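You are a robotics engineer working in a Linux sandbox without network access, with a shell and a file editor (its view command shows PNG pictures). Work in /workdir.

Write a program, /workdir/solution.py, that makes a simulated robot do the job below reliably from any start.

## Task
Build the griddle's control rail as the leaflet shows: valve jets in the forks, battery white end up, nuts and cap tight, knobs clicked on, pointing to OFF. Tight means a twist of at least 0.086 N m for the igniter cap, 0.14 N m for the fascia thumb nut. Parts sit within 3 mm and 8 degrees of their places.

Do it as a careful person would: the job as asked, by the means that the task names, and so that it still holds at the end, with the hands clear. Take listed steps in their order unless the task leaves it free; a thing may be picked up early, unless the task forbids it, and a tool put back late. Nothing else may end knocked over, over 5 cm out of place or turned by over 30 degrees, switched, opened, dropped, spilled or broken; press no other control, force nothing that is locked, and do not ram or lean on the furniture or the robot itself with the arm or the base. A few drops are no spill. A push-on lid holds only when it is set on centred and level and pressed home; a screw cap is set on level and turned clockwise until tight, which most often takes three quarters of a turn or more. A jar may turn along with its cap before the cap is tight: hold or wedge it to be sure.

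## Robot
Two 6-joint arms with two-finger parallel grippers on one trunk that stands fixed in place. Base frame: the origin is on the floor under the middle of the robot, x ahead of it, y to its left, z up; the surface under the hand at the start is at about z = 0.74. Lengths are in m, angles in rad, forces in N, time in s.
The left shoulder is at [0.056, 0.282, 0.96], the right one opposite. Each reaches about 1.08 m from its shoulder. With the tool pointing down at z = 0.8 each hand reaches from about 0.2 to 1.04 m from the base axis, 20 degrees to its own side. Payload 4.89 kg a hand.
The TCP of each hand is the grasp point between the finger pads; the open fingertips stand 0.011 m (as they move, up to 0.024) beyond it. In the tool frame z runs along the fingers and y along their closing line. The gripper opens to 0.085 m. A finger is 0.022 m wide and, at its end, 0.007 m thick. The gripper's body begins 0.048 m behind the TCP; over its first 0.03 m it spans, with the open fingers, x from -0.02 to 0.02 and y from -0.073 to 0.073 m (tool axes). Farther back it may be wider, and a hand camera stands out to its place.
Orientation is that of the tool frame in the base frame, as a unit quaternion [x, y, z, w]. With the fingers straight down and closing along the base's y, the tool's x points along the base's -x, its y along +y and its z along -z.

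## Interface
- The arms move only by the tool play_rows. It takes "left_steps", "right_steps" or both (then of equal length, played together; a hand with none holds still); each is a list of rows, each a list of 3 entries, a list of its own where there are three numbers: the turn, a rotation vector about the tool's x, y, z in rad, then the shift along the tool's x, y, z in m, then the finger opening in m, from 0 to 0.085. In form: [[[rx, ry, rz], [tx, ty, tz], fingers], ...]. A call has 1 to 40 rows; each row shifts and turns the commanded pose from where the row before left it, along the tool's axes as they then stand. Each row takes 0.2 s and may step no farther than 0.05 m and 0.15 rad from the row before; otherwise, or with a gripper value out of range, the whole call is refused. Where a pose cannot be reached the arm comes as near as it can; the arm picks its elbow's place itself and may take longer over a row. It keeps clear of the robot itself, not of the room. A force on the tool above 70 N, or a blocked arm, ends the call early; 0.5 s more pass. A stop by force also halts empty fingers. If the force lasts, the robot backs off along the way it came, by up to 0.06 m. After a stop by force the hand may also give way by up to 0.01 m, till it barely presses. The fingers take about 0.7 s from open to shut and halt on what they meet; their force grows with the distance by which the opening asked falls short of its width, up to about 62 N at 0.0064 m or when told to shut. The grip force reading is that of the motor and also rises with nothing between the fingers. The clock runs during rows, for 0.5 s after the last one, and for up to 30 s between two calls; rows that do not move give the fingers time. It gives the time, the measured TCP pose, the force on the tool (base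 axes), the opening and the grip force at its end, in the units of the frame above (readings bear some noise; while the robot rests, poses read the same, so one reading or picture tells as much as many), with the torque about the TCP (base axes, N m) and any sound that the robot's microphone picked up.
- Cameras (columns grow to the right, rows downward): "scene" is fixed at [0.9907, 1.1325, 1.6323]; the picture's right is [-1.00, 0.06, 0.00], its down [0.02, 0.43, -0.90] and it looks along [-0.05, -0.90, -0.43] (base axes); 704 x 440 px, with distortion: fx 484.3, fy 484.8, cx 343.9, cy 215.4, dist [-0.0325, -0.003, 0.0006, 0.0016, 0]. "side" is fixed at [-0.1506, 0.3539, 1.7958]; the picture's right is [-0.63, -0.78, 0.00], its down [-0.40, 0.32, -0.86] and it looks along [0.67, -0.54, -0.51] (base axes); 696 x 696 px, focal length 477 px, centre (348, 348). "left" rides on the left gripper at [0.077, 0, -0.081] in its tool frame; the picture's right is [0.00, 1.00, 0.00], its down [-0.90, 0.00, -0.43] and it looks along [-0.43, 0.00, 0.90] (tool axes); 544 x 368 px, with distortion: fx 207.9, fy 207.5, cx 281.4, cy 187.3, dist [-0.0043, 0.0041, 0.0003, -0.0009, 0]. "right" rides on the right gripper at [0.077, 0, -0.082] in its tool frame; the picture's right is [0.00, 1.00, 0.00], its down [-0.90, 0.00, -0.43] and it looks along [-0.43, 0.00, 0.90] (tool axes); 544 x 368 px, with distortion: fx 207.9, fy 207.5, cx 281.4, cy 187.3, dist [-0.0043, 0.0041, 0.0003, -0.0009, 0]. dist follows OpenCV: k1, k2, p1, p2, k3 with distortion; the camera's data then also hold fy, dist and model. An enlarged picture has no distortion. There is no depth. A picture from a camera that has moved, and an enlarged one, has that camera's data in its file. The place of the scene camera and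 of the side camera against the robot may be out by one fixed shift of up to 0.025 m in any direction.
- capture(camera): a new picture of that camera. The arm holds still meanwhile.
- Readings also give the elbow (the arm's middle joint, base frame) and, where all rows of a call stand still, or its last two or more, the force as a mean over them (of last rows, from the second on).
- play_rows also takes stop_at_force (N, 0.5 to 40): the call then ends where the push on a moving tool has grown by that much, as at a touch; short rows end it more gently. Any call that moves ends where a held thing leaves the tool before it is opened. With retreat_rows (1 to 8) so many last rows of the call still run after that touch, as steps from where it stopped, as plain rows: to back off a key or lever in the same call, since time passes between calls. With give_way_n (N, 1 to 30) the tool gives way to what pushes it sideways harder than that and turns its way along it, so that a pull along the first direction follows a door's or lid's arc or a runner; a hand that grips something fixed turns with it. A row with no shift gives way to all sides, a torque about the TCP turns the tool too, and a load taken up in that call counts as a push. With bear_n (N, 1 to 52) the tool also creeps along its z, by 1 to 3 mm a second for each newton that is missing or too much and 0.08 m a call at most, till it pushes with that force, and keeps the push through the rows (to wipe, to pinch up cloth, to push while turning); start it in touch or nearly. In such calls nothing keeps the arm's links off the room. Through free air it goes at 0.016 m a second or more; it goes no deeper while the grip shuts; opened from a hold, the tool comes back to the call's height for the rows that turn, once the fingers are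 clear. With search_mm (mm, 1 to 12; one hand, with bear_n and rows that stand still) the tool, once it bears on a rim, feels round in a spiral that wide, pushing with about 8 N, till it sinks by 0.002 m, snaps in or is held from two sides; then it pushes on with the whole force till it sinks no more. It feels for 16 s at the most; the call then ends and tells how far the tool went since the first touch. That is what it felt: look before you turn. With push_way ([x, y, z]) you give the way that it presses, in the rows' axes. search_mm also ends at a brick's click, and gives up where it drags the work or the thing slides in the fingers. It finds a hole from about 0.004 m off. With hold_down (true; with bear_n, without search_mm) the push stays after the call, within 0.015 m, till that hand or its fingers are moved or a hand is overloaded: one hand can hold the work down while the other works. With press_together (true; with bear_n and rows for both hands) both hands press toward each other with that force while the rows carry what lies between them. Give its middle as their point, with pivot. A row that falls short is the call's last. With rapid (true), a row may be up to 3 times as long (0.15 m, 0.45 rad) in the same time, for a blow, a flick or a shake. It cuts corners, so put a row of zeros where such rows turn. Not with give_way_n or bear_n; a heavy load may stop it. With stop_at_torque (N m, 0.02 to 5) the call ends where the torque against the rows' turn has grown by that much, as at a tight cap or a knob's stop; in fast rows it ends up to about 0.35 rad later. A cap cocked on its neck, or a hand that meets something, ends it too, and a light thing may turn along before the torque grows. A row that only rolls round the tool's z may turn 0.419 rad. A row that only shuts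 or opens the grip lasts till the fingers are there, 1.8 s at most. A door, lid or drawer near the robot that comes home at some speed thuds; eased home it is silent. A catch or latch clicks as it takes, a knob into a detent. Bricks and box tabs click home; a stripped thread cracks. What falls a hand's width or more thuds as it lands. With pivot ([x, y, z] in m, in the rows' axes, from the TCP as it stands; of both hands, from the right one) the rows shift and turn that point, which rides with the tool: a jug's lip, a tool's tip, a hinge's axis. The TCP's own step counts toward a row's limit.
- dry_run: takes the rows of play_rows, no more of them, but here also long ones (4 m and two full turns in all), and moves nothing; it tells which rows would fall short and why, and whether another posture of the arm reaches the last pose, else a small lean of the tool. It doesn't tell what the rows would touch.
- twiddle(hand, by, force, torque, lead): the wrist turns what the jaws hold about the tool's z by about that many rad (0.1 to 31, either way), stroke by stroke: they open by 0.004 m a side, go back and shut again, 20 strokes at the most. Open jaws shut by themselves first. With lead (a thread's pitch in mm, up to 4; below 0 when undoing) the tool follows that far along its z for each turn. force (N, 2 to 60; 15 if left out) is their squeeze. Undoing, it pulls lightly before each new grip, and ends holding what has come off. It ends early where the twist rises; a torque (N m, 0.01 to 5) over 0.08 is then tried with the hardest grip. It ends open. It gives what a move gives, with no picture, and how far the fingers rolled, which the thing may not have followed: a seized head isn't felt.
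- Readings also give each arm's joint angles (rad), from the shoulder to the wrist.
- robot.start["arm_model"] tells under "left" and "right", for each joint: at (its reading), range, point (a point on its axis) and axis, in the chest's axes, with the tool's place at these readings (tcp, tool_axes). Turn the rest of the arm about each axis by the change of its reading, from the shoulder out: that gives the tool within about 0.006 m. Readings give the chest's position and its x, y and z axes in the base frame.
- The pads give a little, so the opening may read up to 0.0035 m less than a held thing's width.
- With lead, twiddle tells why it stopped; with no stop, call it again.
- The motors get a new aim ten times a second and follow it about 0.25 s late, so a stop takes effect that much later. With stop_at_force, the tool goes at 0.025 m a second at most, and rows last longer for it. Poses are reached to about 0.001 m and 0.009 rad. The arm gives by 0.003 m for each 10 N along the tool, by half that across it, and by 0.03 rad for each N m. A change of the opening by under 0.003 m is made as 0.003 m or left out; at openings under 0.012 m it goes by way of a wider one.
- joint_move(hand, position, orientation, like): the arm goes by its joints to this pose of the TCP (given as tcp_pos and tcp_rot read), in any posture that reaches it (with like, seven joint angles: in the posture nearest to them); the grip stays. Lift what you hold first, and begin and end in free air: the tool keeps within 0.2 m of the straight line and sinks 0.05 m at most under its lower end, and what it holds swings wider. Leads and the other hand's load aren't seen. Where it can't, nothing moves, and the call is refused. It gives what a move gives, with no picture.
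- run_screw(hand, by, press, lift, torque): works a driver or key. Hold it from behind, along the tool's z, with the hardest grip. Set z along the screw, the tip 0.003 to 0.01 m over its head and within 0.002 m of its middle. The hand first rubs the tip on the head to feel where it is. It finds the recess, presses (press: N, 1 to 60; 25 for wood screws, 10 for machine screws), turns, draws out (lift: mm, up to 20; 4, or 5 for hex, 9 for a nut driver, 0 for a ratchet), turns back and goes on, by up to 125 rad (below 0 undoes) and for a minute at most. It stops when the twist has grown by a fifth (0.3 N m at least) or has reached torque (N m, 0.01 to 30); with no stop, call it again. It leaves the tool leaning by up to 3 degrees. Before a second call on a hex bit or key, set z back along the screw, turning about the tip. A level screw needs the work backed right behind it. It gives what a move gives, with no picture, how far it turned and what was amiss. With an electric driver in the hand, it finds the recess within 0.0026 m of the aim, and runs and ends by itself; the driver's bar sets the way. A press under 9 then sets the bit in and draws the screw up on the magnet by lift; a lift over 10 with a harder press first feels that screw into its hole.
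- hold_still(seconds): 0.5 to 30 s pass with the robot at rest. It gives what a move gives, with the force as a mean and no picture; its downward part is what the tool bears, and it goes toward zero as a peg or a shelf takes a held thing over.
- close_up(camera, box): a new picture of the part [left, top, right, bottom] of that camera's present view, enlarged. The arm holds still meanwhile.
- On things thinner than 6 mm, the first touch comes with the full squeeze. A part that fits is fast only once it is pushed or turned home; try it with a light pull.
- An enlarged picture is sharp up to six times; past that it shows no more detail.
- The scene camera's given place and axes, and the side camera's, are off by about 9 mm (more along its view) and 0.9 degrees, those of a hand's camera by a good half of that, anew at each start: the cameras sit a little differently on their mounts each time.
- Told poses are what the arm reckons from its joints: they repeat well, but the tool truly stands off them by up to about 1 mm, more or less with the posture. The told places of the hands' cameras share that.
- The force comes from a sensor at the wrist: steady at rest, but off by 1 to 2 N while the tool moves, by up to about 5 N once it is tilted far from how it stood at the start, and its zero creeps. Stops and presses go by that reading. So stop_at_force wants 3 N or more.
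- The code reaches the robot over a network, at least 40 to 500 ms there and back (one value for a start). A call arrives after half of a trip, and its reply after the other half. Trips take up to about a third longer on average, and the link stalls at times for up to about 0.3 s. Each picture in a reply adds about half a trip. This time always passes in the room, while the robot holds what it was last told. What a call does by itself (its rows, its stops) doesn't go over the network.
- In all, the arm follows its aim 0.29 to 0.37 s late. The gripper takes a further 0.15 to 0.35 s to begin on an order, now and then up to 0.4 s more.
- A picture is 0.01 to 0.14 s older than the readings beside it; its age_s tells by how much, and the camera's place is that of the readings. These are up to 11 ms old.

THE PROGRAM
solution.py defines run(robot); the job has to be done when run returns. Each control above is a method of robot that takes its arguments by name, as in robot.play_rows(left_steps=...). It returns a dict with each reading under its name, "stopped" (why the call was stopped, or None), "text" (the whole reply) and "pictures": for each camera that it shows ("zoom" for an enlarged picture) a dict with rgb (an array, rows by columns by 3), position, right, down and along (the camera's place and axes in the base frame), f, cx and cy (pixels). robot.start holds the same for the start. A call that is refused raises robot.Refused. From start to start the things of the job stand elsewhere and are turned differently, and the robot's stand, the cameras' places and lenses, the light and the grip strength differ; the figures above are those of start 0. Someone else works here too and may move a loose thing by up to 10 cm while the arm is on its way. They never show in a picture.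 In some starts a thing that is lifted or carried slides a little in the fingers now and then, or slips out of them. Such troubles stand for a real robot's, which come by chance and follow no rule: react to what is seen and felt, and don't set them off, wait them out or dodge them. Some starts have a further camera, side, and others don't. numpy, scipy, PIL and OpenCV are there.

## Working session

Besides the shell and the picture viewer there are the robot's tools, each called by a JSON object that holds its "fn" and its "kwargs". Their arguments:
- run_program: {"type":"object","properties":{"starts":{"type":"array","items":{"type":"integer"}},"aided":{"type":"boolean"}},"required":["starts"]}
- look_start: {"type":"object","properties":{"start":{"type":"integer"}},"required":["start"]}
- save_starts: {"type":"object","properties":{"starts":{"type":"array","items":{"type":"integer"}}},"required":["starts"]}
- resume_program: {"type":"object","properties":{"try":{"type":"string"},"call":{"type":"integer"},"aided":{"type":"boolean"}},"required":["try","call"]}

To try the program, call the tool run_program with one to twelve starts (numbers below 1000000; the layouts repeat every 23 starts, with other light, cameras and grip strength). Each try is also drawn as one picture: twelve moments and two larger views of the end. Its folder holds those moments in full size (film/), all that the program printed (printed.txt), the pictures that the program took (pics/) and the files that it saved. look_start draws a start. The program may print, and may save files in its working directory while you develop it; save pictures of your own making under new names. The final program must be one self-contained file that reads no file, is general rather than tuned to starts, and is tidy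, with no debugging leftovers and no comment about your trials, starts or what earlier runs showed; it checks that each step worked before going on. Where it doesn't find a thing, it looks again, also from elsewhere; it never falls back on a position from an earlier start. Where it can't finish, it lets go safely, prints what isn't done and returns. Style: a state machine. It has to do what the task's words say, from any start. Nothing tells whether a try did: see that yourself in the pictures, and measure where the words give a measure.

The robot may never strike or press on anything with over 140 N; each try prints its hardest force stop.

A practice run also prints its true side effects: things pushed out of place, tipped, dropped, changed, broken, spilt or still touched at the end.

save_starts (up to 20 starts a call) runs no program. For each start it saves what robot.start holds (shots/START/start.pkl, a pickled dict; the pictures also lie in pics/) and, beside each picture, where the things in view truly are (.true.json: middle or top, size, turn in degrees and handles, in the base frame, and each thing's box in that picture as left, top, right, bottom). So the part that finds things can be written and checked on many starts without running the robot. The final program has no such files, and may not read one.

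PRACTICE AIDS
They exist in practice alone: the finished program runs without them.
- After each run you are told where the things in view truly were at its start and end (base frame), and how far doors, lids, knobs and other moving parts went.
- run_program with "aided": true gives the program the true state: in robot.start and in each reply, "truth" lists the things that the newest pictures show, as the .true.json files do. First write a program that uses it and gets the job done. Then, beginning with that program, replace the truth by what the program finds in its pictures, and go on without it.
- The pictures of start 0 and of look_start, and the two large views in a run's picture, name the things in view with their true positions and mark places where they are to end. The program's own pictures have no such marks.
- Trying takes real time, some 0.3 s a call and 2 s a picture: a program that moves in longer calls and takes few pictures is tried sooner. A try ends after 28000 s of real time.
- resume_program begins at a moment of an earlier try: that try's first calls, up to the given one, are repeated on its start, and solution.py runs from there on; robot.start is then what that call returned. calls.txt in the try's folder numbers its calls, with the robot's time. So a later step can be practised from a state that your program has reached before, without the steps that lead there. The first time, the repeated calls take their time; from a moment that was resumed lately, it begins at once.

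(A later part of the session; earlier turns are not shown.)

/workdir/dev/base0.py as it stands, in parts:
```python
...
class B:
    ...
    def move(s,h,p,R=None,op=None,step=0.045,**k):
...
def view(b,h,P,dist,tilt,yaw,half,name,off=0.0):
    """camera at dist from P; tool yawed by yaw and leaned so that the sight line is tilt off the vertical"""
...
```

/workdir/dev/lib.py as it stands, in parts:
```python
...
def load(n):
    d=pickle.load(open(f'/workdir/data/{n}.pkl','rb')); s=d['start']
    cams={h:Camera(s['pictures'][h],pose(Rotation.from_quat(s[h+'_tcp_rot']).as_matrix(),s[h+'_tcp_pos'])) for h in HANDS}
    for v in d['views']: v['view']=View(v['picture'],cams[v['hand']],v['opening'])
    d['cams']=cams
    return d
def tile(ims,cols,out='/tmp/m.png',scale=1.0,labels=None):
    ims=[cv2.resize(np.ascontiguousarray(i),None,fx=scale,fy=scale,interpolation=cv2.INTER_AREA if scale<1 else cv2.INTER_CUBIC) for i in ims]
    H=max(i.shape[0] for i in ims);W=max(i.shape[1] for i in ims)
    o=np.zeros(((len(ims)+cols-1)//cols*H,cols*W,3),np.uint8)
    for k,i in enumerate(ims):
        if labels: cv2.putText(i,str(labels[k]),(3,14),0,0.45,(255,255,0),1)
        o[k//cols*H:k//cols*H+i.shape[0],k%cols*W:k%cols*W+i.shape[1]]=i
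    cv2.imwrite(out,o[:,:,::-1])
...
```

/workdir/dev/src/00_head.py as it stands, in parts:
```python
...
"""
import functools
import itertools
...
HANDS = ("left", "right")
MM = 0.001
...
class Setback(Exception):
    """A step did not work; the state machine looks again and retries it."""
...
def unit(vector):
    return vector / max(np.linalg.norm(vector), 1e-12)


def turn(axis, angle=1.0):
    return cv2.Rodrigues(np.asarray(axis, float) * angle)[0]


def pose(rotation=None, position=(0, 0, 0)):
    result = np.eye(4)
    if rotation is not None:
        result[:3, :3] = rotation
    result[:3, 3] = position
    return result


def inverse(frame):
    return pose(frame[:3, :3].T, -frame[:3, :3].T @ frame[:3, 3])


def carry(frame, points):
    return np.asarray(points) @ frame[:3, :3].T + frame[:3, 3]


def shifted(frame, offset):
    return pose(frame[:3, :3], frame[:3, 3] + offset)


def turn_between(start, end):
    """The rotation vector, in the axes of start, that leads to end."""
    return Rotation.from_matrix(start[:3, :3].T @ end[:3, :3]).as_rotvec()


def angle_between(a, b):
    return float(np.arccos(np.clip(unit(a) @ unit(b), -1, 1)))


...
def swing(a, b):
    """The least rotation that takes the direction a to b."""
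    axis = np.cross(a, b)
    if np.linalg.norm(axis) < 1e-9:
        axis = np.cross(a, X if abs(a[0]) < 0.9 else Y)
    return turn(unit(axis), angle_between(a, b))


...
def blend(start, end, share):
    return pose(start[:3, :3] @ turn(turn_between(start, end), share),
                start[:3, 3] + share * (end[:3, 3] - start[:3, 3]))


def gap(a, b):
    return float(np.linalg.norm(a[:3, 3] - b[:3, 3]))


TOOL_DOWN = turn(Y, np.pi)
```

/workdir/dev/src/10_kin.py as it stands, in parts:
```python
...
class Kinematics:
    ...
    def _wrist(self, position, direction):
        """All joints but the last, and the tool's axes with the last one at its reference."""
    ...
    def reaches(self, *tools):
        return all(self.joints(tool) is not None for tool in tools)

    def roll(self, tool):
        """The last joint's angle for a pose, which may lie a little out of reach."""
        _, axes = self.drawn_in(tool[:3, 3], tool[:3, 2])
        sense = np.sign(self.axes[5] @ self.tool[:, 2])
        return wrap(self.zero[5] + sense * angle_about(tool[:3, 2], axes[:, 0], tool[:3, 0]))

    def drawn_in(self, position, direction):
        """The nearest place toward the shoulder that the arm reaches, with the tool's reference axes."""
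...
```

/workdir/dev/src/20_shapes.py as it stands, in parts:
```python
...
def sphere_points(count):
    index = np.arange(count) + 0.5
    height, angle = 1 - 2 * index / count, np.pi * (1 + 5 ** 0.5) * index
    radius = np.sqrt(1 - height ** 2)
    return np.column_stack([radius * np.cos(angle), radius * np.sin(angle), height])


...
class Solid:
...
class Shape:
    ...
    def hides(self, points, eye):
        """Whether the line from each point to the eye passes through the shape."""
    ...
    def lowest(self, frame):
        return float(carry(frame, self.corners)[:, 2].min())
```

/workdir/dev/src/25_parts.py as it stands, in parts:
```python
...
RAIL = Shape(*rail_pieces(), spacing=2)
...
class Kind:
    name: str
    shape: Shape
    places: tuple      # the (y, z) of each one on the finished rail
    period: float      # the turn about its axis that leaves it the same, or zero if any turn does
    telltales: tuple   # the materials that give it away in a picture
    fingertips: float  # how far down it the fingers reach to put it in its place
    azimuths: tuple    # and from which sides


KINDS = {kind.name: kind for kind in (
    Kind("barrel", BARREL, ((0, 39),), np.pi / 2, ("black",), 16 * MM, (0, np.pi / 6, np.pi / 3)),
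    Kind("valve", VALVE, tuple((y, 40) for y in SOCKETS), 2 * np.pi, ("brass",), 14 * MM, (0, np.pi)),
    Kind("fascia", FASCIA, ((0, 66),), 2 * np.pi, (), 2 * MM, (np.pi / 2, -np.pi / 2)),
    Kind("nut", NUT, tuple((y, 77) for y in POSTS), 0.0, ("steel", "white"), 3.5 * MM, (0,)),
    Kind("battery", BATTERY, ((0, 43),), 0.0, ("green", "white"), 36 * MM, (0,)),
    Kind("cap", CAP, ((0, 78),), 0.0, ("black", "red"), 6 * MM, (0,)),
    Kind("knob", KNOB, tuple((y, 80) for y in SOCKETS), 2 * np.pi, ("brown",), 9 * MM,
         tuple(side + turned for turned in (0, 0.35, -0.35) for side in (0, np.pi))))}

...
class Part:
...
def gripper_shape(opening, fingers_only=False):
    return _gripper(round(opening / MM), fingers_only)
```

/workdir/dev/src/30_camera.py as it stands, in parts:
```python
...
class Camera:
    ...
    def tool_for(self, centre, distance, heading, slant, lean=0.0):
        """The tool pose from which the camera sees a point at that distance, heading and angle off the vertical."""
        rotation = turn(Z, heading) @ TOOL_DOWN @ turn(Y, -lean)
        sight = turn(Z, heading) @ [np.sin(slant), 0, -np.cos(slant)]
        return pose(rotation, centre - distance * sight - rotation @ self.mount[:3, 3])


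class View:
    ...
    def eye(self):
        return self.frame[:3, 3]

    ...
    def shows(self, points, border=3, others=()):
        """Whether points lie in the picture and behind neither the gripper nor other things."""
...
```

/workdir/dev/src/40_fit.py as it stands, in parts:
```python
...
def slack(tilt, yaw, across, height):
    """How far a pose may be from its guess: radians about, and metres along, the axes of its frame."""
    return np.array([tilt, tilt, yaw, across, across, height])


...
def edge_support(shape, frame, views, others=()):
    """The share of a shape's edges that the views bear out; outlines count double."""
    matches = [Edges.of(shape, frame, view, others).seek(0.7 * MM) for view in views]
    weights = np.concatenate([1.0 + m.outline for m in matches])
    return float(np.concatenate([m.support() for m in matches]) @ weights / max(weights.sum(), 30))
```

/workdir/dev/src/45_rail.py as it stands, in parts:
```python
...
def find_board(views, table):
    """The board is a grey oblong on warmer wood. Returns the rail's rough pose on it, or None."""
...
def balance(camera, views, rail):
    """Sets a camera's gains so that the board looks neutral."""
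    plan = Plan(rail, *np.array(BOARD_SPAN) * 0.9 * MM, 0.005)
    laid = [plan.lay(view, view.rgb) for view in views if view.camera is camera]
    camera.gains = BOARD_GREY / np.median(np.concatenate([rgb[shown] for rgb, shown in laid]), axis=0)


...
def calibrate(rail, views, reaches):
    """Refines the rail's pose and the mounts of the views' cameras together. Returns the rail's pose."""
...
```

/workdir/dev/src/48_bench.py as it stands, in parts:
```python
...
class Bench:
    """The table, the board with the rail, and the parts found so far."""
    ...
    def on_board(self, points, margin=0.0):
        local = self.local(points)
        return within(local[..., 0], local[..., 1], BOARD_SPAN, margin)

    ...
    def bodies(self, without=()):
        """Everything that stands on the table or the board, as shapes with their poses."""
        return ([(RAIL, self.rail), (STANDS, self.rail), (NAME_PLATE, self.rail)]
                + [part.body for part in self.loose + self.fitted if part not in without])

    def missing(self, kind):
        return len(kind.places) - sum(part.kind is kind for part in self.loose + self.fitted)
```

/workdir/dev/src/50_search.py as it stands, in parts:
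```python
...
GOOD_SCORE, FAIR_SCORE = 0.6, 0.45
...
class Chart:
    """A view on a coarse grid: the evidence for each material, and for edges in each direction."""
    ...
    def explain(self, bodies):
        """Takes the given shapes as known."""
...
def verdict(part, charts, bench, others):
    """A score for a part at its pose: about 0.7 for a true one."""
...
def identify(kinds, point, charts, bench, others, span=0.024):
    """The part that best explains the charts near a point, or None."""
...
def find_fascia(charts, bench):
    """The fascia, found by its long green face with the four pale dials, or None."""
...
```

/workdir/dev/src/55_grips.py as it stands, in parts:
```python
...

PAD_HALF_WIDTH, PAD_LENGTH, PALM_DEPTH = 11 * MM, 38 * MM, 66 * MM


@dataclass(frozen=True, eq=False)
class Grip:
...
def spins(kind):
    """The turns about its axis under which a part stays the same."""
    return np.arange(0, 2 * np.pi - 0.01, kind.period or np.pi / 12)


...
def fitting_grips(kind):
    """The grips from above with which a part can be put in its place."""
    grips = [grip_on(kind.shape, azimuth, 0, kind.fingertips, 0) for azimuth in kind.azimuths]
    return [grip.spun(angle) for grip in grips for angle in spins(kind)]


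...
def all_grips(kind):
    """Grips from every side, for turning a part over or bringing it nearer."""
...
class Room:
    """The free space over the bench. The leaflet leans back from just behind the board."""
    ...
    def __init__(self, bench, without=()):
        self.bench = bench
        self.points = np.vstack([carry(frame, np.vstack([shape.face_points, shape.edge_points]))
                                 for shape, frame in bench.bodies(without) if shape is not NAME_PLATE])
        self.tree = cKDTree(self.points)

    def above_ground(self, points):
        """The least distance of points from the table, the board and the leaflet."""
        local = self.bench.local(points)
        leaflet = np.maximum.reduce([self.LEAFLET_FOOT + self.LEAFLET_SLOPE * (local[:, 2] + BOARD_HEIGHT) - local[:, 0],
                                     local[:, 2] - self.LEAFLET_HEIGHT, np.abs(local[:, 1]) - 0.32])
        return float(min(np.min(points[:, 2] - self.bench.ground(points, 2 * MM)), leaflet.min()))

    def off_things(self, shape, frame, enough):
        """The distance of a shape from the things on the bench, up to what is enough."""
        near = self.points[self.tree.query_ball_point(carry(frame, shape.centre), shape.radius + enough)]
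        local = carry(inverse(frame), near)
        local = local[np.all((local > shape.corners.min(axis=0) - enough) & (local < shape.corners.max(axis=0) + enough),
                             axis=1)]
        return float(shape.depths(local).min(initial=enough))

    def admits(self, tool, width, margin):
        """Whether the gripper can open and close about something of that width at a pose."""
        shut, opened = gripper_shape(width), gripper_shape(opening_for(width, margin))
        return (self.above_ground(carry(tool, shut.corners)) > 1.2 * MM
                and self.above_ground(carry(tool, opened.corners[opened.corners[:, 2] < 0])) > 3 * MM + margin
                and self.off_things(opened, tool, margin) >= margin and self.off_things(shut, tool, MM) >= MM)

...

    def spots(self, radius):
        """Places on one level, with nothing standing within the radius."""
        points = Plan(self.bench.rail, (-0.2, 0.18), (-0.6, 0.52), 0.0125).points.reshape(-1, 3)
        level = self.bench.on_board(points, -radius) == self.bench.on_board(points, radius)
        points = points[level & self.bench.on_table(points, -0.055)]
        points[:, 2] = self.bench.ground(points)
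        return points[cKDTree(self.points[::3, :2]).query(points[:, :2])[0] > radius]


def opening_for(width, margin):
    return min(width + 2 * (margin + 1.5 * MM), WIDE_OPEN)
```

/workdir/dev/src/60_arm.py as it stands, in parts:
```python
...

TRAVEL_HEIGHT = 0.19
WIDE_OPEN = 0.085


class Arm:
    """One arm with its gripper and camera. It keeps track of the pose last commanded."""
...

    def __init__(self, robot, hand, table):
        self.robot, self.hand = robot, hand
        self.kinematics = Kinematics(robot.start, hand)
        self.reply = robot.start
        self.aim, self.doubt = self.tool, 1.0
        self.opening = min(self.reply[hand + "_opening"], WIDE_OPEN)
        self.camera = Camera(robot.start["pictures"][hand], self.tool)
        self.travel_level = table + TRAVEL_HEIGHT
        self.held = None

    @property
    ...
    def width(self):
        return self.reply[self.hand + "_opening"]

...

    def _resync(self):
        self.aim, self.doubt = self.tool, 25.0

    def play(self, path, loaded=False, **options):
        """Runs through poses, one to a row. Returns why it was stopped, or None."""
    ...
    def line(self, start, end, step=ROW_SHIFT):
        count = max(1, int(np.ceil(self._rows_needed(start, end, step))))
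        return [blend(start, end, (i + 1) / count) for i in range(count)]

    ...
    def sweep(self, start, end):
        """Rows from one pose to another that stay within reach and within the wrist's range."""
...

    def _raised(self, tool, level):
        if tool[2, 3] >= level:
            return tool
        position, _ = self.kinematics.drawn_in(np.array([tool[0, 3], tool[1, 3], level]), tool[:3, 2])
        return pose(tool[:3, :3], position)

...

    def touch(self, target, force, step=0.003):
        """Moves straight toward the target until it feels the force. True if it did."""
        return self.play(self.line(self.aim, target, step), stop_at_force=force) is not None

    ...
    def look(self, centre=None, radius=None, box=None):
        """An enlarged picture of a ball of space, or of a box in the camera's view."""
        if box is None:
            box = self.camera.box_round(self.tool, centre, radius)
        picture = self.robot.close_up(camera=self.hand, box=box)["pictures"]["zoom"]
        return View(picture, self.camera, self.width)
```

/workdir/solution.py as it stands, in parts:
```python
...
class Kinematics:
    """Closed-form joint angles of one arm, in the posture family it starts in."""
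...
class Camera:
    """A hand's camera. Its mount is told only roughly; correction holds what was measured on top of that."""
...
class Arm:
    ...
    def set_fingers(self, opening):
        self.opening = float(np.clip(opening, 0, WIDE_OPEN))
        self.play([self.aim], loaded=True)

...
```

```bash
cd /workdir/dev && python3 - <<'E'
p='/workdir/dev/src/10_kin.py'; s=open(p).read()
s=s.replace('''    def roll(self, tool):''','''    def knuckles(self, tool):
        """The middles of the three wrist joints at a pose within reach."""
        normal = turn(self.axes[0], self._wrist(tool[:3, 3], tool[:3, 2])[0][0] - self.zero[0]) @ self.normal
        last = tool[:3, 3] - self.length * tool[:3, 2]
        middle = last - self.overhang * unit(self.handedness * np.cross(normal, tool[:3, 2]))
        return np.array([last, middle, middle - self.aside * normal])

    def roll(self, tool):''')
open(p,'w').write(s)

p='/workdir/dev/src/55_grips.py'; s=open(p).read()
s=s.replace('''        self.tree = cKDTree(self.points)
''','''        self.points = self.points[np.argsort(self.points[:, 2])]
''')
old=s[s.index('        near = self.points[self.tree'):s.index('        local = local[np.all(')]
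s=s.replace(old,'''        corners = carry(frame, shape.corners)
        near = self.points[np.searchsorted(self.points[:, 2], corners[:, 2].min() - enough):]
        near = near[(near[:, 1] > corners[:, 1].min() - enough) & (near[:, 1] < corners[:, 1].max() + enough)]
        local = carry(inverse(frame), near)
''')
old=s[s.index('    def admits('):s.index('    def spots(')]
s=s.replace(old,'''    def spares_wrist(self, arm, tool):
        return all(self.above_ground(knuckle[None]) > KNUCKLE.radius
                   and self.off_things(KNUCKLE, pose(None, knuckle), MM) >= MM
                   for knuckle in arm.kinematics.knuckles(tool))

    def admits(self, arm, tool, width, margin):
        """Whether the gripper can come to a pose, and open and close there about something of that width."""
        shut, opened = gripper_shape(width), gripper_shape(opening_for(width, margin))
        return (self.above_ground(carry(tool, shut.corners)) > 1.2 * MM
                and self.above_ground(carry(tool, opened.corners[opened.corners[:, 2] < 0])) > 3 * MM + margin
                and arm.kinematics.reaches(tool, backed(tool, STANDOFF), shifted(tool, 0.03 * Z))
                and self.spares_wrist(arm, tool)
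                and self.off_things(opened, tool, margin) >= margin and self.off_things(shut, tool, MM) >= MM)

    def passes(self, arm, tool, margin):
        """Whether the hand, with what it holds, keeps clear of everything at a pose."""
        return arm.kinematics.reaches(tool) and self.spares_wrist(arm, tool) and all(
            self.above_ground(carry(frame, shape.corners)) > margin and self.off_things(shape, frame, margin) >= margin
            for shape, frame in arm.bodies(tool))

''')
s=s.replace('''PALM_DEPTH = 11 * MM, 38 * MM, 66 * MM
''','''PALM_DEPTH = 11 * MM, 38 * MM, 66 * MM
STANDOFF = 65 * MM
KNUCKLE = Shape(Solid(0.068 * sphere_points(40), "other", False), spacing=20)
''')
s+='''

def backed(tool, distance):
    return shifted(tool, -distance * tool[:3, 2])
'''
open(p,'w').write(s)

p='/workdir/dev/src/60_arm.py'; s=open(p).read()
s=s.replace('''TRAVEL_HEIGHT = 0.19
WIDE_OPEN = 0.085


''','')
s=s.replace("def __init__(self, robot, hand, table):","def __init__(self, robot, hand):")
s=s.replace('''        self.travel_level = table + TRAVEL_HEIGHT
        self.held = None
''','''        self.side = 1 if hand == "left" else -1
        self.held = None  # a part, with its pose in the tool's frame
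''')
s=s.replace('''    def _resync(self):''','''    def bodies(self, tool):
        held = [(self.held.kind.shape, tool @ self.held.frame)] if self.held else []
        return [(gripper_shape(self.width if self.held else self.opening), tool)] + held

    def _resync(self):''')
old=s[s.index('    def _raised('):s.index('    def touch(')]
s=s.replace(old,'''    def raised(self, tool, level):
        if tool[2, 3] >= level:
            return tool
        position, _ = self.kinematics.drawn_in(np.array([tool[0, 3], tool[1, 3], level]), tool[:3, 2])
        return pose(tool[:3, :3], position)

    def follow(self, path):
        """Runs through poses in free air."""
        if self.play(path + path[-1:]):
            raise Setback(f"the {self.hand} arm was stopped on its way: {self.reply['stopped']}")
        if gap(self.tool, path[-1]) > 6 * MM:
            raise Setback(f"the {self.hand} arm fell short of its aim")

    def go(self, target, step=ROW_SHIFT):
        self.follow(self.line(self.aim, target, step))

    def go_over(self, target, level):
        """Up to a level, across, and down to the target."""
        corners = [self.aim, self.raised(self.aim, level), self.raised(target, level), target]
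        self.follow([row for start, end in zip(corners, corners[1:]) if start is not end
                     for row in self.sweep(start, end)])

''')
open(p,'w').write(s)
E
cat > src/65_crew.py <<'E'

# --------------------------------------------------------------------------
# Both arms together: moving about and looking round
# --------------------------------------------------------------------------

TABLE_LEVEL = 0.74
HIGH_LEVEL = TABLE_LEVEL + 0.24
SURVEY_BOX = (0.2, 0.0, 0.83, 0.63)
SURVEY_STATIONS = (0.44, 0.18, -0.12, -0.37, -0.62)
SURVEY_SHIFTS = ((0, 0), (0.03, 0.11), (-0.05, -0.09))
# Distance, heading, slant and lean of the views from which a camera is measured against the rail.
GAUGING_VIEWS = ((0.26, 0, 0.1, 0), (0.16, 0, 0.5, 0), (0.16, 1.5, 0.5, 0), (0.16, -1.5, 0.5, 0),
                 (0.16, -2.4, 0.5, 0), (0.17, -0.9, 0.9, 0.5), (0.17, 0, 1.0, 0.6))


class Crew:
    """The two arms. One works while the other waits out of its way."""

    def __init__(self, robot):
        self.arms = [Arm(robot, hand) for hand in HANDS]
        self.bench = None
        self.surveys = 0

    def other(self, arm):
        return self.arms[arm is self.arms[0]]

    def nearer(self, point):
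        return self.arms[int(point[1] < 0)]

    def park(self, arm):
        place = pose(TOOL_DOWN, (0.48, 0.6 * arm.side, 1.05))
        if gap(arm.tool, place) > 0.01:
            arm.go_over(place, HIGH_LEVEL)

    def travel(self, arm, target, alone=True):
        """Moves to the target at the lowest level at which the way is clear."""
        if alone:
            self.park(self.other(arm))
        if self.bench is None:
            return arm.go_over(target, HIGH_LEVEL)
        room = Room(self.bench)
        for level in np.arange(min(arm.aim[2, 3], target[2, 3]), HIGH_LEVEL + 0.1, 0.02):
            start = arm.raised(arm.aim, level)
            rows = arm.sweep(start, arm.raised(target, level))
            if all(room.passes(arm, blend(a, b, share), 0.014 if a is not start and b is not rows[-1] else 0.006)
                   for share in (0.5, 0.25, 0.75) for a, b in zip([start] + rows, rows)):
                return arm.go_over(target, level)
        raise Setback("there is no clear way for the " + arm.hand + " hand")

    def survey(self):
        """Pictures of the whole bench from above, each time from somewhat different places."""
        dx, dy = SURVEY_SHIFTS[self.surveys % len(SURVEY_SHIFTS)]
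        self.surveys += 1
        views = []
        for y in SURVEY_STATIONS:
            arm = self.arms[int(y < 0)]
            tool = arm.camera.tool_for(np.array([0.8 + dx, y + dy, TABLE_LEVEL]), 0.39, -arm.side * np.pi / 2, 0)
            tool[:3, 3] = arm.kinematics.drawn_in(tool[:3, 3], tool[:3, 2])[0]
            arm.opening = WIDE_OPEN
            self.park(self.other(arm))
            arm.go_over(tool, HIGH_LEVEL)
            views.append(arm.look(box=np.round(np.tile(arm.camera.size, 2) * SURVEY_BOX).astype(int).tolist()))
        return views

    def gauge(self, arm, rail, survey):
        """Measures a hand's camera against its end of the rail. Returns where that hand finds the rail."""
        point, views = carry(rail, (0, 0.16 * arm.side, 0.048)), []
        self.park(self.other(arm))
        for distance, heading, slant, lean in GAUGING_VIEWS:
            tool = arm.raised(arm.camera.tool_for(point, distance, heading * arm.side, slant, lean), rail[2, 3] + 0.13)
            tool[:3, 3] = arm.kinematics.drawn_in(tool[:3, 3], tool[:3, 2])[0]
            if arm.kinematics.reaches(tool):
                arm.go_over(tool, rail[2, 3] + 0.13)
                views.append(arm.look(point, 0.05))
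        rail = calibrate(rail, views + [view for view in survey if view.camera is arm.camera],
                         (6, 4, 3, 2, 1.5, 1.2, 1, 0.8, 0.6, 0.6))
        trace("gauge", arm.hand, rail[:3, 3], edge_support(RAIL, rail, views), arm.camera.correction[:3, 3])  #dev
        if edge_support(RAIL, rail, views) < 0.5:
            raise Setback("the rail was not seen clearly")
        return rail

    def viewpoints(self, arm, point):
        """Poses from which a hand's camera has a clear view of a point, the handiest first."""
        room = Room(self.bench)
        for lean, (heading, slant) in itertools.product((0, 0.3, 0.6), (
                (0, 0.35), (-1.3, 0.6), (1.3, 0.6), (0, 0), (-0.6, 0.6), (0.6, 0.6), (-2.3, 0.5), (2.3, 0.5))):
            tool = arm.camera.tool_for(point, 0.21, heading * arm.side, slant + 0.7 * lean, lean)
            tool = shifted(tool, max(0.0, self.bench.level + 0.115 - tool[2, 3]) * Z)
            if room.passes(arm, tool, 0.016) and not RAIL.hides(
                    self.bench.local(point[None]), self.bench.local(carry(tool, arm.camera.mount[:3, 3])))[0]:
                yield tool

    def close_views(self, point, radius, count=2, arm=None):
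        """Close views of a place from directions well apart, as they are taken."""
        arm, sights = arm or self.nearer(point), []
        arm.opening = WIDE_OPEN
        for tool in self.viewpoints(arm, point):
            sight = point - carry(tool, arm.camera.mount[:3, 3])
            if all(angle_between(sight, other) > 0.45 for other in sights):
                sights.append(sight)
                self.travel(arm, tool)
                yield arm.look(point, radius)
                if len(sights) == count:
                    return

    def inspect(self, seed):
        """Looks closely at a seed, and adds the parts that turn out to be there."""
        bench = self.bench
        charts = [Chart(view, bench, bench.bodies()) for view in self.close_views(seed.point, 0.058)]
        kinds, point = seed.kinds, seed.point
        while charts:
            part = identify([kind for kind in kinds if bench.missing(kind)], point, charts, bench, bench.bodies())
            trace("inspect", point, [k.name for k in kinds], describe(part))  #dev
            if part is None:
                return
            bench.loose.append(part)
            for chart in charts:
                chart.explain(bench.bodies())
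            more = [other for other in charts[0].seeds()
                    if other.promise > 0.5 and np.linalg.norm(other.point - seed.point) < 0.035]
            if not more:
                return
            kinds, point = more[0].kinds, more[0].point

    def take_stock(self, views, least_promise):
        """Drops the parts that are no longer where they were, and looks for all that are missing."""
        bench = self.bench
        charts = [Chart(view, bench, bench.bodies(without=bench.loose)) for view in views]
        bench.loose = [part for part in bench.loose if still_there(part, charts, bench)]
        if bench.missing(KINDS["fascia"]):
            bench.loose += filter(None, [find_fascia(charts, bench)])
        tried, last = [], self.arms[1].tool[:3, 3]
        while True:
            for chart in charts:
                chart.explain(bench.bodies())
            seeds = [seed for chart in charts for seed in chart.seeds()
                     if seed.promise > least_promise and any(map(bench.missing, seed.kinds))
                     and all(np.linalg.norm(seed.point - point) > 0.012 for point in tried)]
            if not seeds:
                return
            seed = max(seeds, key=lambda seed: (
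                seed.promise * (1 if bench.missing(seed.kinds[0]) else 0.3) - 0.4 * (seed.kinds[0].name == "nut")
                + 0.3 * (self.nearer(seed.point) is self.nearer(last)) - np.linalg.norm(seed.point - last) / 2))
            last = seed.point
            tried.append(last)
            self.inspect(seed)
E
cat >> src/50_search.py <<'E'


def still_there(part, charts, bench):
    """Whether the charts that show a part's place still show the part."""
    shape, frame = part.body
    others = bench.bodies(without=[part])
    points = carry(frame, shape.face_points[::7])
    charts = [chart for chart in charts if chart.view.shows(points, others=others).mean() > 0.3]
    if not charts:
        return True
    views = [chart.view for chart in charts]
    moved = Part(part.kind, fit(shape, frame, views, slack(0.01, 0.03, 0.002, 0.001), (2, 1.5, 1), np.eye(3), others))
    trace("still there", describe(part), verdict(moved, charts, bench, others))  #dev
    return verdict(moved, charts, bench, others) > FAIR_SCORE
E
cat > src/70_plan.py <<'E'

# --------------------------------------------------------------------------
# Planning how a part gets from where it lies to its place
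# --------------------------------------------------------------------------

MARGINS = (4 * MM, 2.5 * MM, 1.2 * MM)
STEEPEST = np.radians(62)


@dataclass
class Move:
    """One pick and one put: to the part's place, or to a spot from which that is easier."""
    arm: Arm
    part: Part
    grip: Grip
    target: np.ndarray
    margin: float
    final: bool


def lean_of(tool):
    return angle_between(tool[:3, 2], -Z)


def strain(arm, tool):
    """How awkward a pose is: leaning, the wrist rolled far, the camera turned away from the robot."""
    return lean_of(tool) + 0.1 * abs(arm.kinematics.roll(tool)) + 0.1 * tool[0, 0]


class Planner:
    def __init__(self, crew, part):
        self.crew, self.part, self.kind = crew, part, part.kind
        self.room = Room(crew.bench, without=[part])
        self.seats = crew.bench.open_seats(part.kind)

    def ranked(self, arm, frame, grips):
        """The grips that an arm reaches on a part at that pose, the easiest first."""
        grips = [grip for grip in grips if lean_of(frame @ grip.tool) < STEEPEST
                 and arm.kinematics.reaches(frame @ grip.tool)]
        return sorted(grips, key=lambda grip: strain(arm, frame @ grip.tool))

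    @functools.cache
    def put(self, arm, seat, grip):
        """The easiest of a seat's equal poses at which the arm can put the part with that grip, or None."""
        targets = [self.seats[seat] @ pose(turn(Z, angle)) for angle in spins(self.kind)]
        targets = [target for target in targets if arm.kinematics.reaches(
            target @ grip.tool, shifted(target @ grip.tool, (self.kind.entry + HOVER) * Z))]
        for target in sorted(targets, key=lambda target: strain(arm, target @ grip.tool)):
            if self.room.admits(arm, shifted(target @ grip.tool, self.kind.drop * Z), grip.width, MARGINS[-1]):
                return target
        return None

    def direct(self, frame, margin):
        """The move from that pose straight to a seat, or None."""
        centre = carry(frame, self.kind.shape.centre)
        for seat in sorted(range(len(self.seats)), key=lambda seat: -abs(self.seats[seat][1, 3] - centre[1])):
            for arm in sorted(self.crew.arms, key=lambda arm: -arm.side * (centre[1] + self.seats[seat][1, 3])):
                for grip in self.ranked(arm, frame, fitting_grips(self.kind)):
                    target = self.put(arm, seat, grip)
                    if target is not None and self.room.admits(arm, frame @ grip.tool, grip.width, margin):
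                        return Move(arm, self.part, grip, target, margin, True)
        return None

    def rests(self, grip, standing):
        """The ways in which the held part can be set down, standing or on its side, before any turn about the vertical."""
        if standing:
            return np.eye(3)
        across = grip.tool[:3, 1]
        up = np.cross(across, Z)
        up *= -np.sign(up @ grip.tool[:3, 2])
        return np.array([np.cross(across, up), across, up])

    def firm_grips(self, arm, margin, standing):
        """Grips that the arm can take now, with the rest that each leads to; the best first, and few of a sort."""
        frame, shape, options = self.part.frame, self.kind.shape, []
        grips = fitting_grips(self.kind) if self.part.tilt < 0.1 else fitting_grips(self.kind) + all_grips(self.kind)
        for grip in grips:
            now = lean_of(frame @ grip.tool)
            if now < STEEPEST and abs((frame @ grip.tool)[2, 1]) < 0.3:
                rest = pose(self.rests(grip, standing))
                then = lean_of(rest @ grip.tool)
                if then < STEEPEST:
                    options.append((max(now, then) + 0.2 * (now + then) - 60 * min(grip.bearing, 0.012), grip, rest))
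        sorts = collections.Counter()
        for _, grip, rest in sorted(options, key=lambda option: option[0]):
            sort = tuple(np.round(grip.tool[:3, ::2], 1).ravel())
            rest = shifted(rest, -shape.lowest(rest) * Z)
            if (sorts[sort] < 1 and carry(rest @ grip.tool, gripper_shape(grip.width).corners)[:, 2].min() > 2 * MM
                    and self.room.admits(arm, frame @ grip.tool, grip.width, margin)):
                sorts[sort] += 1
                yield grip, rest

    def set_down(self, arm, grip, rest, spots, wanted):
        """A pose on one of the spots at which the held part can be set down and which is wanted, or None."""
        shape, held = self.kind.shape, self.part.frame @ grip.tool
        for spot in spots:
            turned = [pose(turn(Z, yaw), spot) @ shifted(rest, -carry(rest, shape.centre) * [1, 1, 0])
                      for yaw in np.arange(0, 6.28, np.pi / 6)]
            turned = [frame for frame in turned if arm.kinematics.reaches(frame @ grip.tool)]
            for frame in sorted(turned, key=lambda frame: strain(arm, frame @ grip.tool)
                                + 0.1 * np.linalg.norm(turn_between(held, frame @ grip.tool))):
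                if self.room.admits(arm, frame @ grip.tool, grip.width, MARGINS[0]) and wanted(frame):
                    return frame
        return None

    def spots(self):
        """Free spots, well apart; first those on the way to a seat and far from the table's edge."""
        bench, centre = self.crew.bench, self.part.centre
        spots = self.room.spots(self.kind.shape.radius + 0.012)
        detour = np.linalg.norm(spots - centre, axis=1) + np.min(
            [np.linalg.norm(spots - seat[:3, 3], axis=1) for seat in self.seats], axis=0)
        chosen = []
        for spot in spots[np.argsort(detour + 0.1 * ~bench.on_board(spots, -0.035))]:
            if all(np.linalg.norm(spot - other) > 0.024 for other in chosen):
                chosen.append(spot)
        return chosen

    def staged(self, margin, standing, wanted):
        spots = self.spots()
        for arm in sorted(self.crew.arms, key=lambda arm: -arm.side * self.part.centre[1]):
            for grip, rest in itertools.islice(self.firm_grips(arm, margin, standing), 6):
                target = self.set_down(arm, grip, rest, spots, wanted)
                if target is not None:
                    return Move(arm, self.part, grip, target, margin, False)
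        return None

    def can_stand_up(self, frame):
        """Whether a part that lay at that pose could be stood up in one move."""
        return any(next(Planner(self.crew, Part(self.kind, frame)).without(self.part).firm_grips(arm, MARGINS[0], True),
                        None) for arm in self.crew.arms)

    def without(self, part):
        self.room = Room(self.crew.bench, without=[part])
        return self

    def next_move(self):
        part = self.part
        tries = [functools.partial(self.direct, part.frame, margin) for margin in MARGINS]
        if part.tilt < 2 * STEEPEST:
            tries += [functools.partial(self.staged, margin, True, lambda frame: self.direct(frame, MARGINS[0]))
                      for margin in MARGINS]
        if part.tilt > 0.1:
            tries += [functools.partial(self.staged, margin, True, lambda frame: True) for margin in MARGINS]
        if part.tilt > 1.4:
            tries += [functools.partial(self.staged, margin, False, self.can_stand_up) for margin in MARGINS]
        return next(filter(None, (attempt() for attempt in tries)), None)
E
python3 - <<'E'
p='/workdir/dev/src/00_head.py'; s=open(p).read()
s=s.replace("import functools","import collections\nimport functools"); open(p,'w').write(s)
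p='/workdir/dev/src/48_bench.py'; s=open(p).read()
s+='''
    def open_seats(self, kind):
        seats = [self.rail @ pose(None, (0, y * MM, z * MM)) for y, z in kind.places]
        return [seat for seat in seats if not any(part.kind is kind and gap(part.frame, seat) < 0.02
                                                  for part in self.fitted)]
'''
open(p,'w').write(s)
p='/workdir/dev/src/25_parts.py'; s=open(p).read()
s=s.replace('''    azimuths: tuple    # and from which sides
''','''    azimuths: tuple    # and from which sides
    entry: float       # how far above its place it first meets its counterpart
    drop: float = 0.0  # how far above its place it is let go
''')
s=s.replace('np.pi / 3)),','np.pi / 3), 12 * MM),').replace('(0, np.pi)),\n','(0, np.pi), 11 * MM),\n').replace('-np.pi / 2)),','-np.pi / 2), 35 * MM),').replace('3.5 * MM, (0,)),','3.5 * MM, (0,), 15 * MM),').replace('36 * MM, (0,)),','36 * MM, (0,), 49 * MM, 16 * MM),').replace('6 * MM, (0,)),','6 * MM, (0,), 14 * MM),').replace('for side in (0, np.pi))))}','for side in (0, np.pi)), 21 * MM))}')
open(p,'w').write(s)
p='/workdir/dev/src/70_plan.py'; s=open(p).read()
s=s.replace("STEEPEST = np.radians(62)","STEEPEST = np.radians(62)\nHOVER = 22 * MM"); open(p,'w').write(s)
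E
grep -n "Kind(" -A1 src/25_parts.py | cut -c1-170
```

```text
83:    Kind("barrel", BARREL, ((0, 39),), np.pi / 2, ("black",), 16 * MM, (0, np.pi / 6, np.pi / 3), 12 * MM),
84:    Kind("valve", VALVE, tuple((y, 40) for y in SOCKETS), 2 * np.pi, ("brass",), 14 * MM, (0, np.pi), 11 * MM),
85:    Kind("fascia", FASCIA, ((0, 66),), 2 * np.pi, (), 2 * MM, (np.pi / 2, -np.pi / 2), 35 * MM),
86:    Kind("nut", NUT, tuple((y, 77) for y in POSTS), 0.0, ("steel", "white"), 3.5 * MM, (0,), 15 * MM),
87:    Kind("battery", BATTERY, ((0, 43),), 0.0, ("green", "white"), 36 * MM, (0,), 49 * MM, 16 * MM),
88:    Kind("cap", CAP, ((0, 78),), 0.0, ("black", "red"), 6 * MM, (0,), 14 * MM),
89:    Kind("knob", KNOB, tuple((y, 80) for y in SOCKETS), 2 * np.pi, ("brown",), 9 * MM,
90-         tuple(side + turned for turned in (0, 0.35, -0.35) for side in (0, np.pi)), 21 * MM))}
```

```bash
cd /workdir/dev && python3 - <<'E'
p='/workdir/dev/src/70_plan.py'; s=open(p).read()
old=s[s.index('    def can_stand_up('):s.index('    def next_move')]
s=s.replace(old,'''    def can_stand_up(self, frame):
        """Whether the part, if it lay at that pose, could be stood up in one move."""
        return any(next(self.firm_grips(arm, frame, MARGINS[0], True), None) for arm in self.crew.arms)

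''')
s=s.replace("def firm_grips(self, arm, margin, standing):","def firm_grips(self, arm, frame, margin, standing):")
s=s.replace("Grips that the arm can take now,","Grips that the arm can take at that pose,")
s=s.replace('''        frame, shape, options = self.part.frame, self.kind.shape, []
        grips = fitting_grips(self.kind) if self.part.tilt < 0.1 else fitting_grips(self.kind) + all_grips(self.kind)
        for grip in grips:''','''        shape, options = self.kind.shape, []
        for grip in fitting_grips(self.kind) + (all_grips(self.kind) if frame[2, 2] < 0.995 else []):''')
s=s.replace("self.firm_grips(arm, margin, standing), 6)","self.firm_grips(arm, self.part.frame, margin, standing), 6)")
s=s.replace("sorts = collections.Counter()","sorts = set()").replace("sorts[sort] < 1","sort not in sorts").replace("sorts[sort] += 1","sorts.add(sort)")
open(p,'w').write(s)
p='/workdir/dev/src/00_head.py'; s=open(p).read()
s=s.replace("import collections\n",""); open(p,'w').write(s)
E
cat > src/75_handle.py <<'E'

# --------------------------------------------------------------------------
# Picking parts up and setting them down
# --------------------------------------------------------------------------

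def refound(part, view, bench):
    """The part as a new view shows it, if it still lies about as it did; otherwise None."""
    shape, frame = part.body
    others = bench.bodies(without=[part])
    freedom = slack(1e-4 if abs(frame[2, 2]) > 0.9999 else 0.03, 0.2, 0.005, 0.0006)
    found = Part(part.kind, fit(shape, frame, [view], freedom, (4, 3, 2, 1.3, 0.8, 0.6), np.eye(3), others))
    found.score = verdict(found, [Chart(view, bench, others)], bench, others)
    trace("refound", describe(found), 1000 * (found.centre - part.centre))  #dev
    return found if found.score > FAIR_SCORE else None


def pick_up(crew, move):
    """Looks at the part once more from just above it, takes it and lifts it."""
    arm, part, grip, bench = move.arm, move.part, move.grip, crew.bench
    arm.opening = opening_for(grip.width, move.margin)
    crew.travel(arm, backed(part.frame @ grip.tool, STANDOFF))
    found = refound(part, arm.look(part.centre, part.kind.shape.radius + 0.012), bench)
    if found is None:
        bench.loose.remove(part)
        raise Setback(f"the {part.kind.name} is not where it was")
    if not part.kind.period:
        found.frame[:3, :3] = swing(part.frame[:3, 2], found.frame[:3, 2]) @ part.frame[:3, :3]
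    part.frame = found.frame
    tool = part.frame @ grip.tool
    arm.go(backed(tool, STANDOFF - 0.005))
    if arm.touch(tool, 5, step=0.005):
        arm.go(backed(tool, STANDOFF))
        bench.loose.remove(part)
        raise Setback(f"the fingers met something on the way to the {part.kind.name}")
    arm.follow([tool])
    arm.set_fingers(0)
    bench.loose.remove(part)
    trace("shut", grip.width, arm.width)  #dev
    if not grip.width - 4.5 * MM < arm.width < grip.width + 2 * MM:
        arm.set_fingers(opening_for(max(grip.width, arm.width), move.margin))
        arm.go(backed(tool, STANDOFF))
        raise Setback(f"the fingers did not close well on the {part.kind.name}")
    arm.held = Part(part.kind, inverse(grip.tool))
    arm.go(shifted(tool, 0.03 * Z), step=0.012)


def measure_hold(arm, view, bench):
    """Finds how the held part really sits between the fingers."""
    held, tool = arm.held, view.tool
    shape = held.kind.shape
    spin = 0.01 if held.kind.name in ("valve", "fascia") else 0.1
    freedom = np.array([0.01, 0.06, spin, 0.003, 0.0004, 0.003])
    centre = carry(tool, held.centre)
    best = None
    for pitch, slide in [(0, 0)] + list(itertools.product((0, 0.25, -0.25, 0.5, -0.5), (0, 0.005, 0.01))):
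        nudge = pose(turn(tool[:3, 1], pitch), centre - slide * Z) @ pose(None, -centre)
        frame = fit(shape, nudge @ tool @ held.frame, [view], freedom, axes=tool[:3, :3])
        score = edge_support(shape, frame, [view])
        if best is None or score > best.score:
            best = Part(held.kind, inverse(tool) @ frame, score)
        if best.score > GOOD_SCORE:
            break
    trace("hold", round(best.score, 2), tw(pose(None, held.centre), pose(best.frame[:3, :3] @ held.frame[:3, :3].T, best.centre)))  #dev
    if best.score < 0.35:
        raise Setback(f"the {held.kind.name} is not seen between the fingers")
    arm.held = best


def let_go(arm, margin, retreat=STANDOFF):
    """Opens the fingers and draws them back. Returns the part as it was left."""
    part = Part(arm.held.kind, arm.tool @ arm.held.frame)
    arm.set_fingers(opening_for(arm.width + MM, margin))
    arm.held = None
    arm.go(backed(arm.aim, retreat), step=0.025)
    return part


def put_down(crew, move):
    """Sets the held part down at the move's target."""
    arm, bench = move.arm, crew.bench
    crew.travel(arm, shifted(move.target @ inverse(arm.held.frame), 0.03 * Z))
    measure_hold(arm, arm.look(carry(arm.tool, arm.held.centre), arm.held.kind.shape.radius + 0.01), bench)
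    tool = aligned(arm, move.target)
    arm.go(shifted(tool, 0.025 * Z))
    if arm.touch(shifted(tool, 0.004 * Z), 4, step=0.005):
        arm.go(shifted(tool, 0.03 * Z))
        raise Setback("the spot for setting a part down is not free")
    arm.touch(shifted(tool, -0.004 * Z), 3, step=0.001)
    part = let_go(arm, MARGINS[0])
    part.frame = shifted(move.target, (part.centre - carry(move.target, part.kind.shape.centre)) * [1, 1, 0])
    bench.loose.append(part)


def aligned(arm, target):
    """The tool pose that has the held part at the target; a round part's own spin is left out."""
    frame = arm.held.frame
    if not arm.held.kind.period:
        now = arm.aim @ frame
        target = pose(swing(now[:3, 2], target[:3, 2]) @ now[:3, :3], target[:3, 3])
    return target @ inverse(frame)
E
cat > exp/devlog.py <<'E'

# ---- dev only ----
import pickle, time as _time, os as _os
np.set_printoptions(precision=4, suppress=True, linewidth=200)
_log=open('log.txt','w',buffering=1); _n=[0]
def trace(*a): print(f'[{_n[0]}]',*[round(float(x),4) if isinstance(x,(float,np.floating)) else x for x in a],file=_log)
def tw(a,b): return np.r_[np.degrees(turn_between(a,b)),1000*(b[:3,3]-a[:3,3])].round(2)
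def describe(p):
    if p is None: return 'none'
    return f"{p.kind.name} {np.round(p.centre*1000,1)} yaw {np.degrees(np.arctan2(p.frame[1,0],p.frame[0,0])):.1f} tilt {np.degrees(p.tilt):.1f} s {p.score:.2f}"
class Logged:
    def __init__(s,r): s.r=r; s.start=r.start; s.Refused=r.Refused; s.truth=r.start.get('truth'); s.pics=0
    def __getattr__(s,name):
        f=getattr(s.r,name)
        def g(**k):
            _n[0]+=1; r=f(**k)
            if 'truth' in r: s.truth=r['truth']
            h=k.get('hand') or k.get('camera') or ('left' if 'left_steps' in k else 'right')
            o={a:b for a,b in k.items() if not a.endswith('_steps') and a not in('hand','camera')}
            if name in('close_up','capture'): trace('   *',name,h,f"t={r.get('time')}"); return r
            loud=name!='play_rows' or o or r['stopped']
            txt=' | '.join(l for l in r['text'].splitlines() if l and not l.startswith(('left_','right_','time','chest','truth')))
            trace('   >' if loud else '   .',name if name!='play_rows' else len(k.get(h+'_steps',[])),h[0],o or '',np.round(np.array(r[h+'_tcp_pos'])*1000,1),'F',np.round(r[h+'_ft_force'],1),'M',np.round(r[h+'_moment'],2),'w',r[h+'_opening'],txt[:330])
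            return r
        return g
def save_state(crew,name='state.pk',**more):
    b=crew.bench
    pickle.dump(dict(rail=b.rail,span=b.table_span,loose=[(p.kind.name,p.frame) for p in b.loose],fitted=[(p.kind.name,p.frame) for p in b.fitted],
        cams=[(a.camera.mount,a.camera.correction,a.camera.gains,a.camera.focal,a.camera.middle,a.camera.size) for a in crew.arms],kin=[a.kinematics.__dict__ for a in crew.arms],call=_n[0],**more),open(name,'wb'))
    trace('SAVED',name)
def load_state(robot,path):
    s=pickle.load(open(path,'rb')); crew=Crew.__new__(Crew); crew.arms=[]; crew.surveys=1
    rep=robot.hold_still(seconds=0.5)
    for h,c,k in zip(HANDS,s['cams'],s['kin']):
        a=Arm.__new__(Arm); a.robot,a.hand,a.reply=robot,h,rep; a.kinematics=Kinematics.__new__(Kinematics); a.kinematics.__dict__=k
        a.aim,a.doubt,a.opening,a.side,a.held=a.tool,1.0,min(a.width,WIDE_OPEN),(1 if h=='left' else -1),None
        a.camera=Camera.__new__(Camera); a.camera.mount,a.camera.correction,a.camera.gains,a.camera.focal,a.camera.middle,a.camera.size=c; crew.arms.append(a)
    b=crew.bench=Bench.__new__(Bench); b.rail,b.table_span=s['rail'],s['span']
    b.loose=[Part(KINDS[n],f) for n,f in s['loose']]; b.fitted=[Part(KINDS[n],f) for n,f in s['fitted']]
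    _n[0]=s['call']+1
    return crew,s
E
cat > exp/e1.py <<'E'
def setup(crew):
    views=crew.survey()
    rail=calibrate(find_board(views,TABLE_LEVEL),views,(16,12,9,6,4,3))
    for arm in crew.arms: balance(arm.camera,views,rail)
    ends=[]
    for arm in crew.arms[::-1]:
        r=crew.gauge(arm,rail,views); ends.append(carry(r,(0,0.16*arm.side,0)))
    d=ends[1]-ends[0]
    crew.bench=Bench(pose(turn(Z,np.arctan2(-d[0],d[1])),np.mean(ends,0)),views)
    trace('rail',tw(np.eye(4),crew.bench.rail),crew.bench.table_span)
    crew.take_stock(views,0.3)
    for p in crew.bench.loose: trace('HAVE',describe(p))
    print('missing',[k.name for k in KINDS.values() if crew.bench.missing(k)])
def run(robot):
    robot=Logged(robot); crew=Crew(robot); setup(crew); save_state(crew)
    for p in crew.bench.loose:
        if p.kind.name=='fascia': continue
        t=_time.time(); m=Planner(crew,p).next_move()
        trace('PLAN',describe(p),m and (m.arm.hand,m.final,round(m.margin,4),round(np.degrees(lean_of(p.frame@m.grip.tool))),round(np.degrees(lean_of(m.target@m.grip.tool))),round(m.grip.bearing*1e3,1),m.target[:3,3].round(3)),round(_time.time()-t,1))
E
cat > build.sh <<'E'
#!/bin/bash
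# build.sh [extra.py ...] : concatenates the sources into solution.py. With extras: dev build (devlog + extras); without: lines marked #dev are stripped
cd /workdir
if [ $# -gt 0 ]; then cat dev/src/*.py dev/exp/devlog.py "$@" > solution.py; else cat dev/src/*.py | grep -v '#dev$' > solution.py; fi
python3 -m py_compile solution.py && wc -l solution.py
E
cat >> lib.py <<'E'
def trace(*a): pass
def describe(p): return p and f"{p.kind.name} {np.round(p.centre*1000,1)} yaw {np.degrees(np.arctan2(p.frame[1,0],p.frame[0,0])):.1f} tilt {np.degrees(p.tilt):.1f} s {p.score:.2f}"
E
./build.sh dev/exp/e1.py
```

```text
1894 solution.py
```

{"fn": "run_program", "kwargs": {"starts": [0,16], "aided": true}}

```text
start 0: the program ran to its end; ended at 191 s after 112 calls; force stops 0; side effects: none; picture: runs/009_start0/film.png
truly, at the start (base frame, m): gas valve middle [0.934, 0.297, 0.783], turned -42.0 degrees; gas valve middle [0.751, 0.214, 0.783], turned 58.0 degrees; gas valve middle [0.658, 0.285, 0.783], turned 84.0 degrees; gas valve middle [0.839, 0.268, 0.783], turned 95.0 degrees; igniter barrel middle [0.699, 0.148, 0.778], turned -30.0 degrees; igniter battery middle [0.636, 0.017, 0.765], turned -115.0 degrees; control fascia middle [0.925, -0.065, 0.757], turned -90.0 degrees; burner knob middle [0.744, -0.505, 0.753], turned 88.0 degrees; burner knob middle [0.67, -0.471, 0.765], turned 120.0 degrees; burner knob middle [0.894, -0.357, 0.765], turned -160.0 degrees; burner knob middle [0.772, -0.454, 0.765], turned -91.0 degrees; igniter cap middle [0.608, -0.164, 0.754], turned -98.0 degrees; fascia thumb nut middle [0.631, -0.22, 0.747], turned 64.0 degrees; fascia thumb nut middle [0.67, -0.247, 0.759], turned -84.0 degrees;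 gas rail middle [0.795, -0.052, 0.798], turned -90.0 degrees
truly, at the end (base frame, m): gas valve middle [0.934, 0.297, 0.783], turned -42.0 degrees; gas valve middle [0.751, 0.214, 0.783], turned 58.0 degrees; gas valve middle [0.658, 0.285, 0.783], turned 84.0 degrees; gas valve middle [0.839, 0.268, 0.783], turned 95.0 degrees; igniter barrel middle [0.699, 0.148, 0.778], turned -30.0 degrees; igniter battery middle [0.636, 0.017, 0.765], turned -115.0 degrees; control fascia middle [0.925, -0.065, 0.757], turned -90.0 degrees; burner knob middle [0.744, -0.505, 0.753], turned 88.0 degrees; burner knob middle [0.67, -0.471, 0.765], turned 120.0 degrees; burner knob middle [0.894, -0.357, 0.765], turned -160.0 degrees; burner knob middle [0.772, -0.454, 0.765], turned -91.0 degrees; igniter cap middle [0.608, -0.164, 0.754], turned -98.0 degrees; fascia thumb nut middle [0.631, -0.22, 0.747], turned 64.0 degrees; fascia thumb nut middle [0.67, -0.247, 0.759], turned -84.0 degrees; gas rail middle [0.795, -0.052, 0.798], turned -90.0 degrees; griddle board middle [0.81, -0.065, 0.753], turned -90.0 degrees
missing []

start 16: the simulator could not run this start; take another
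```

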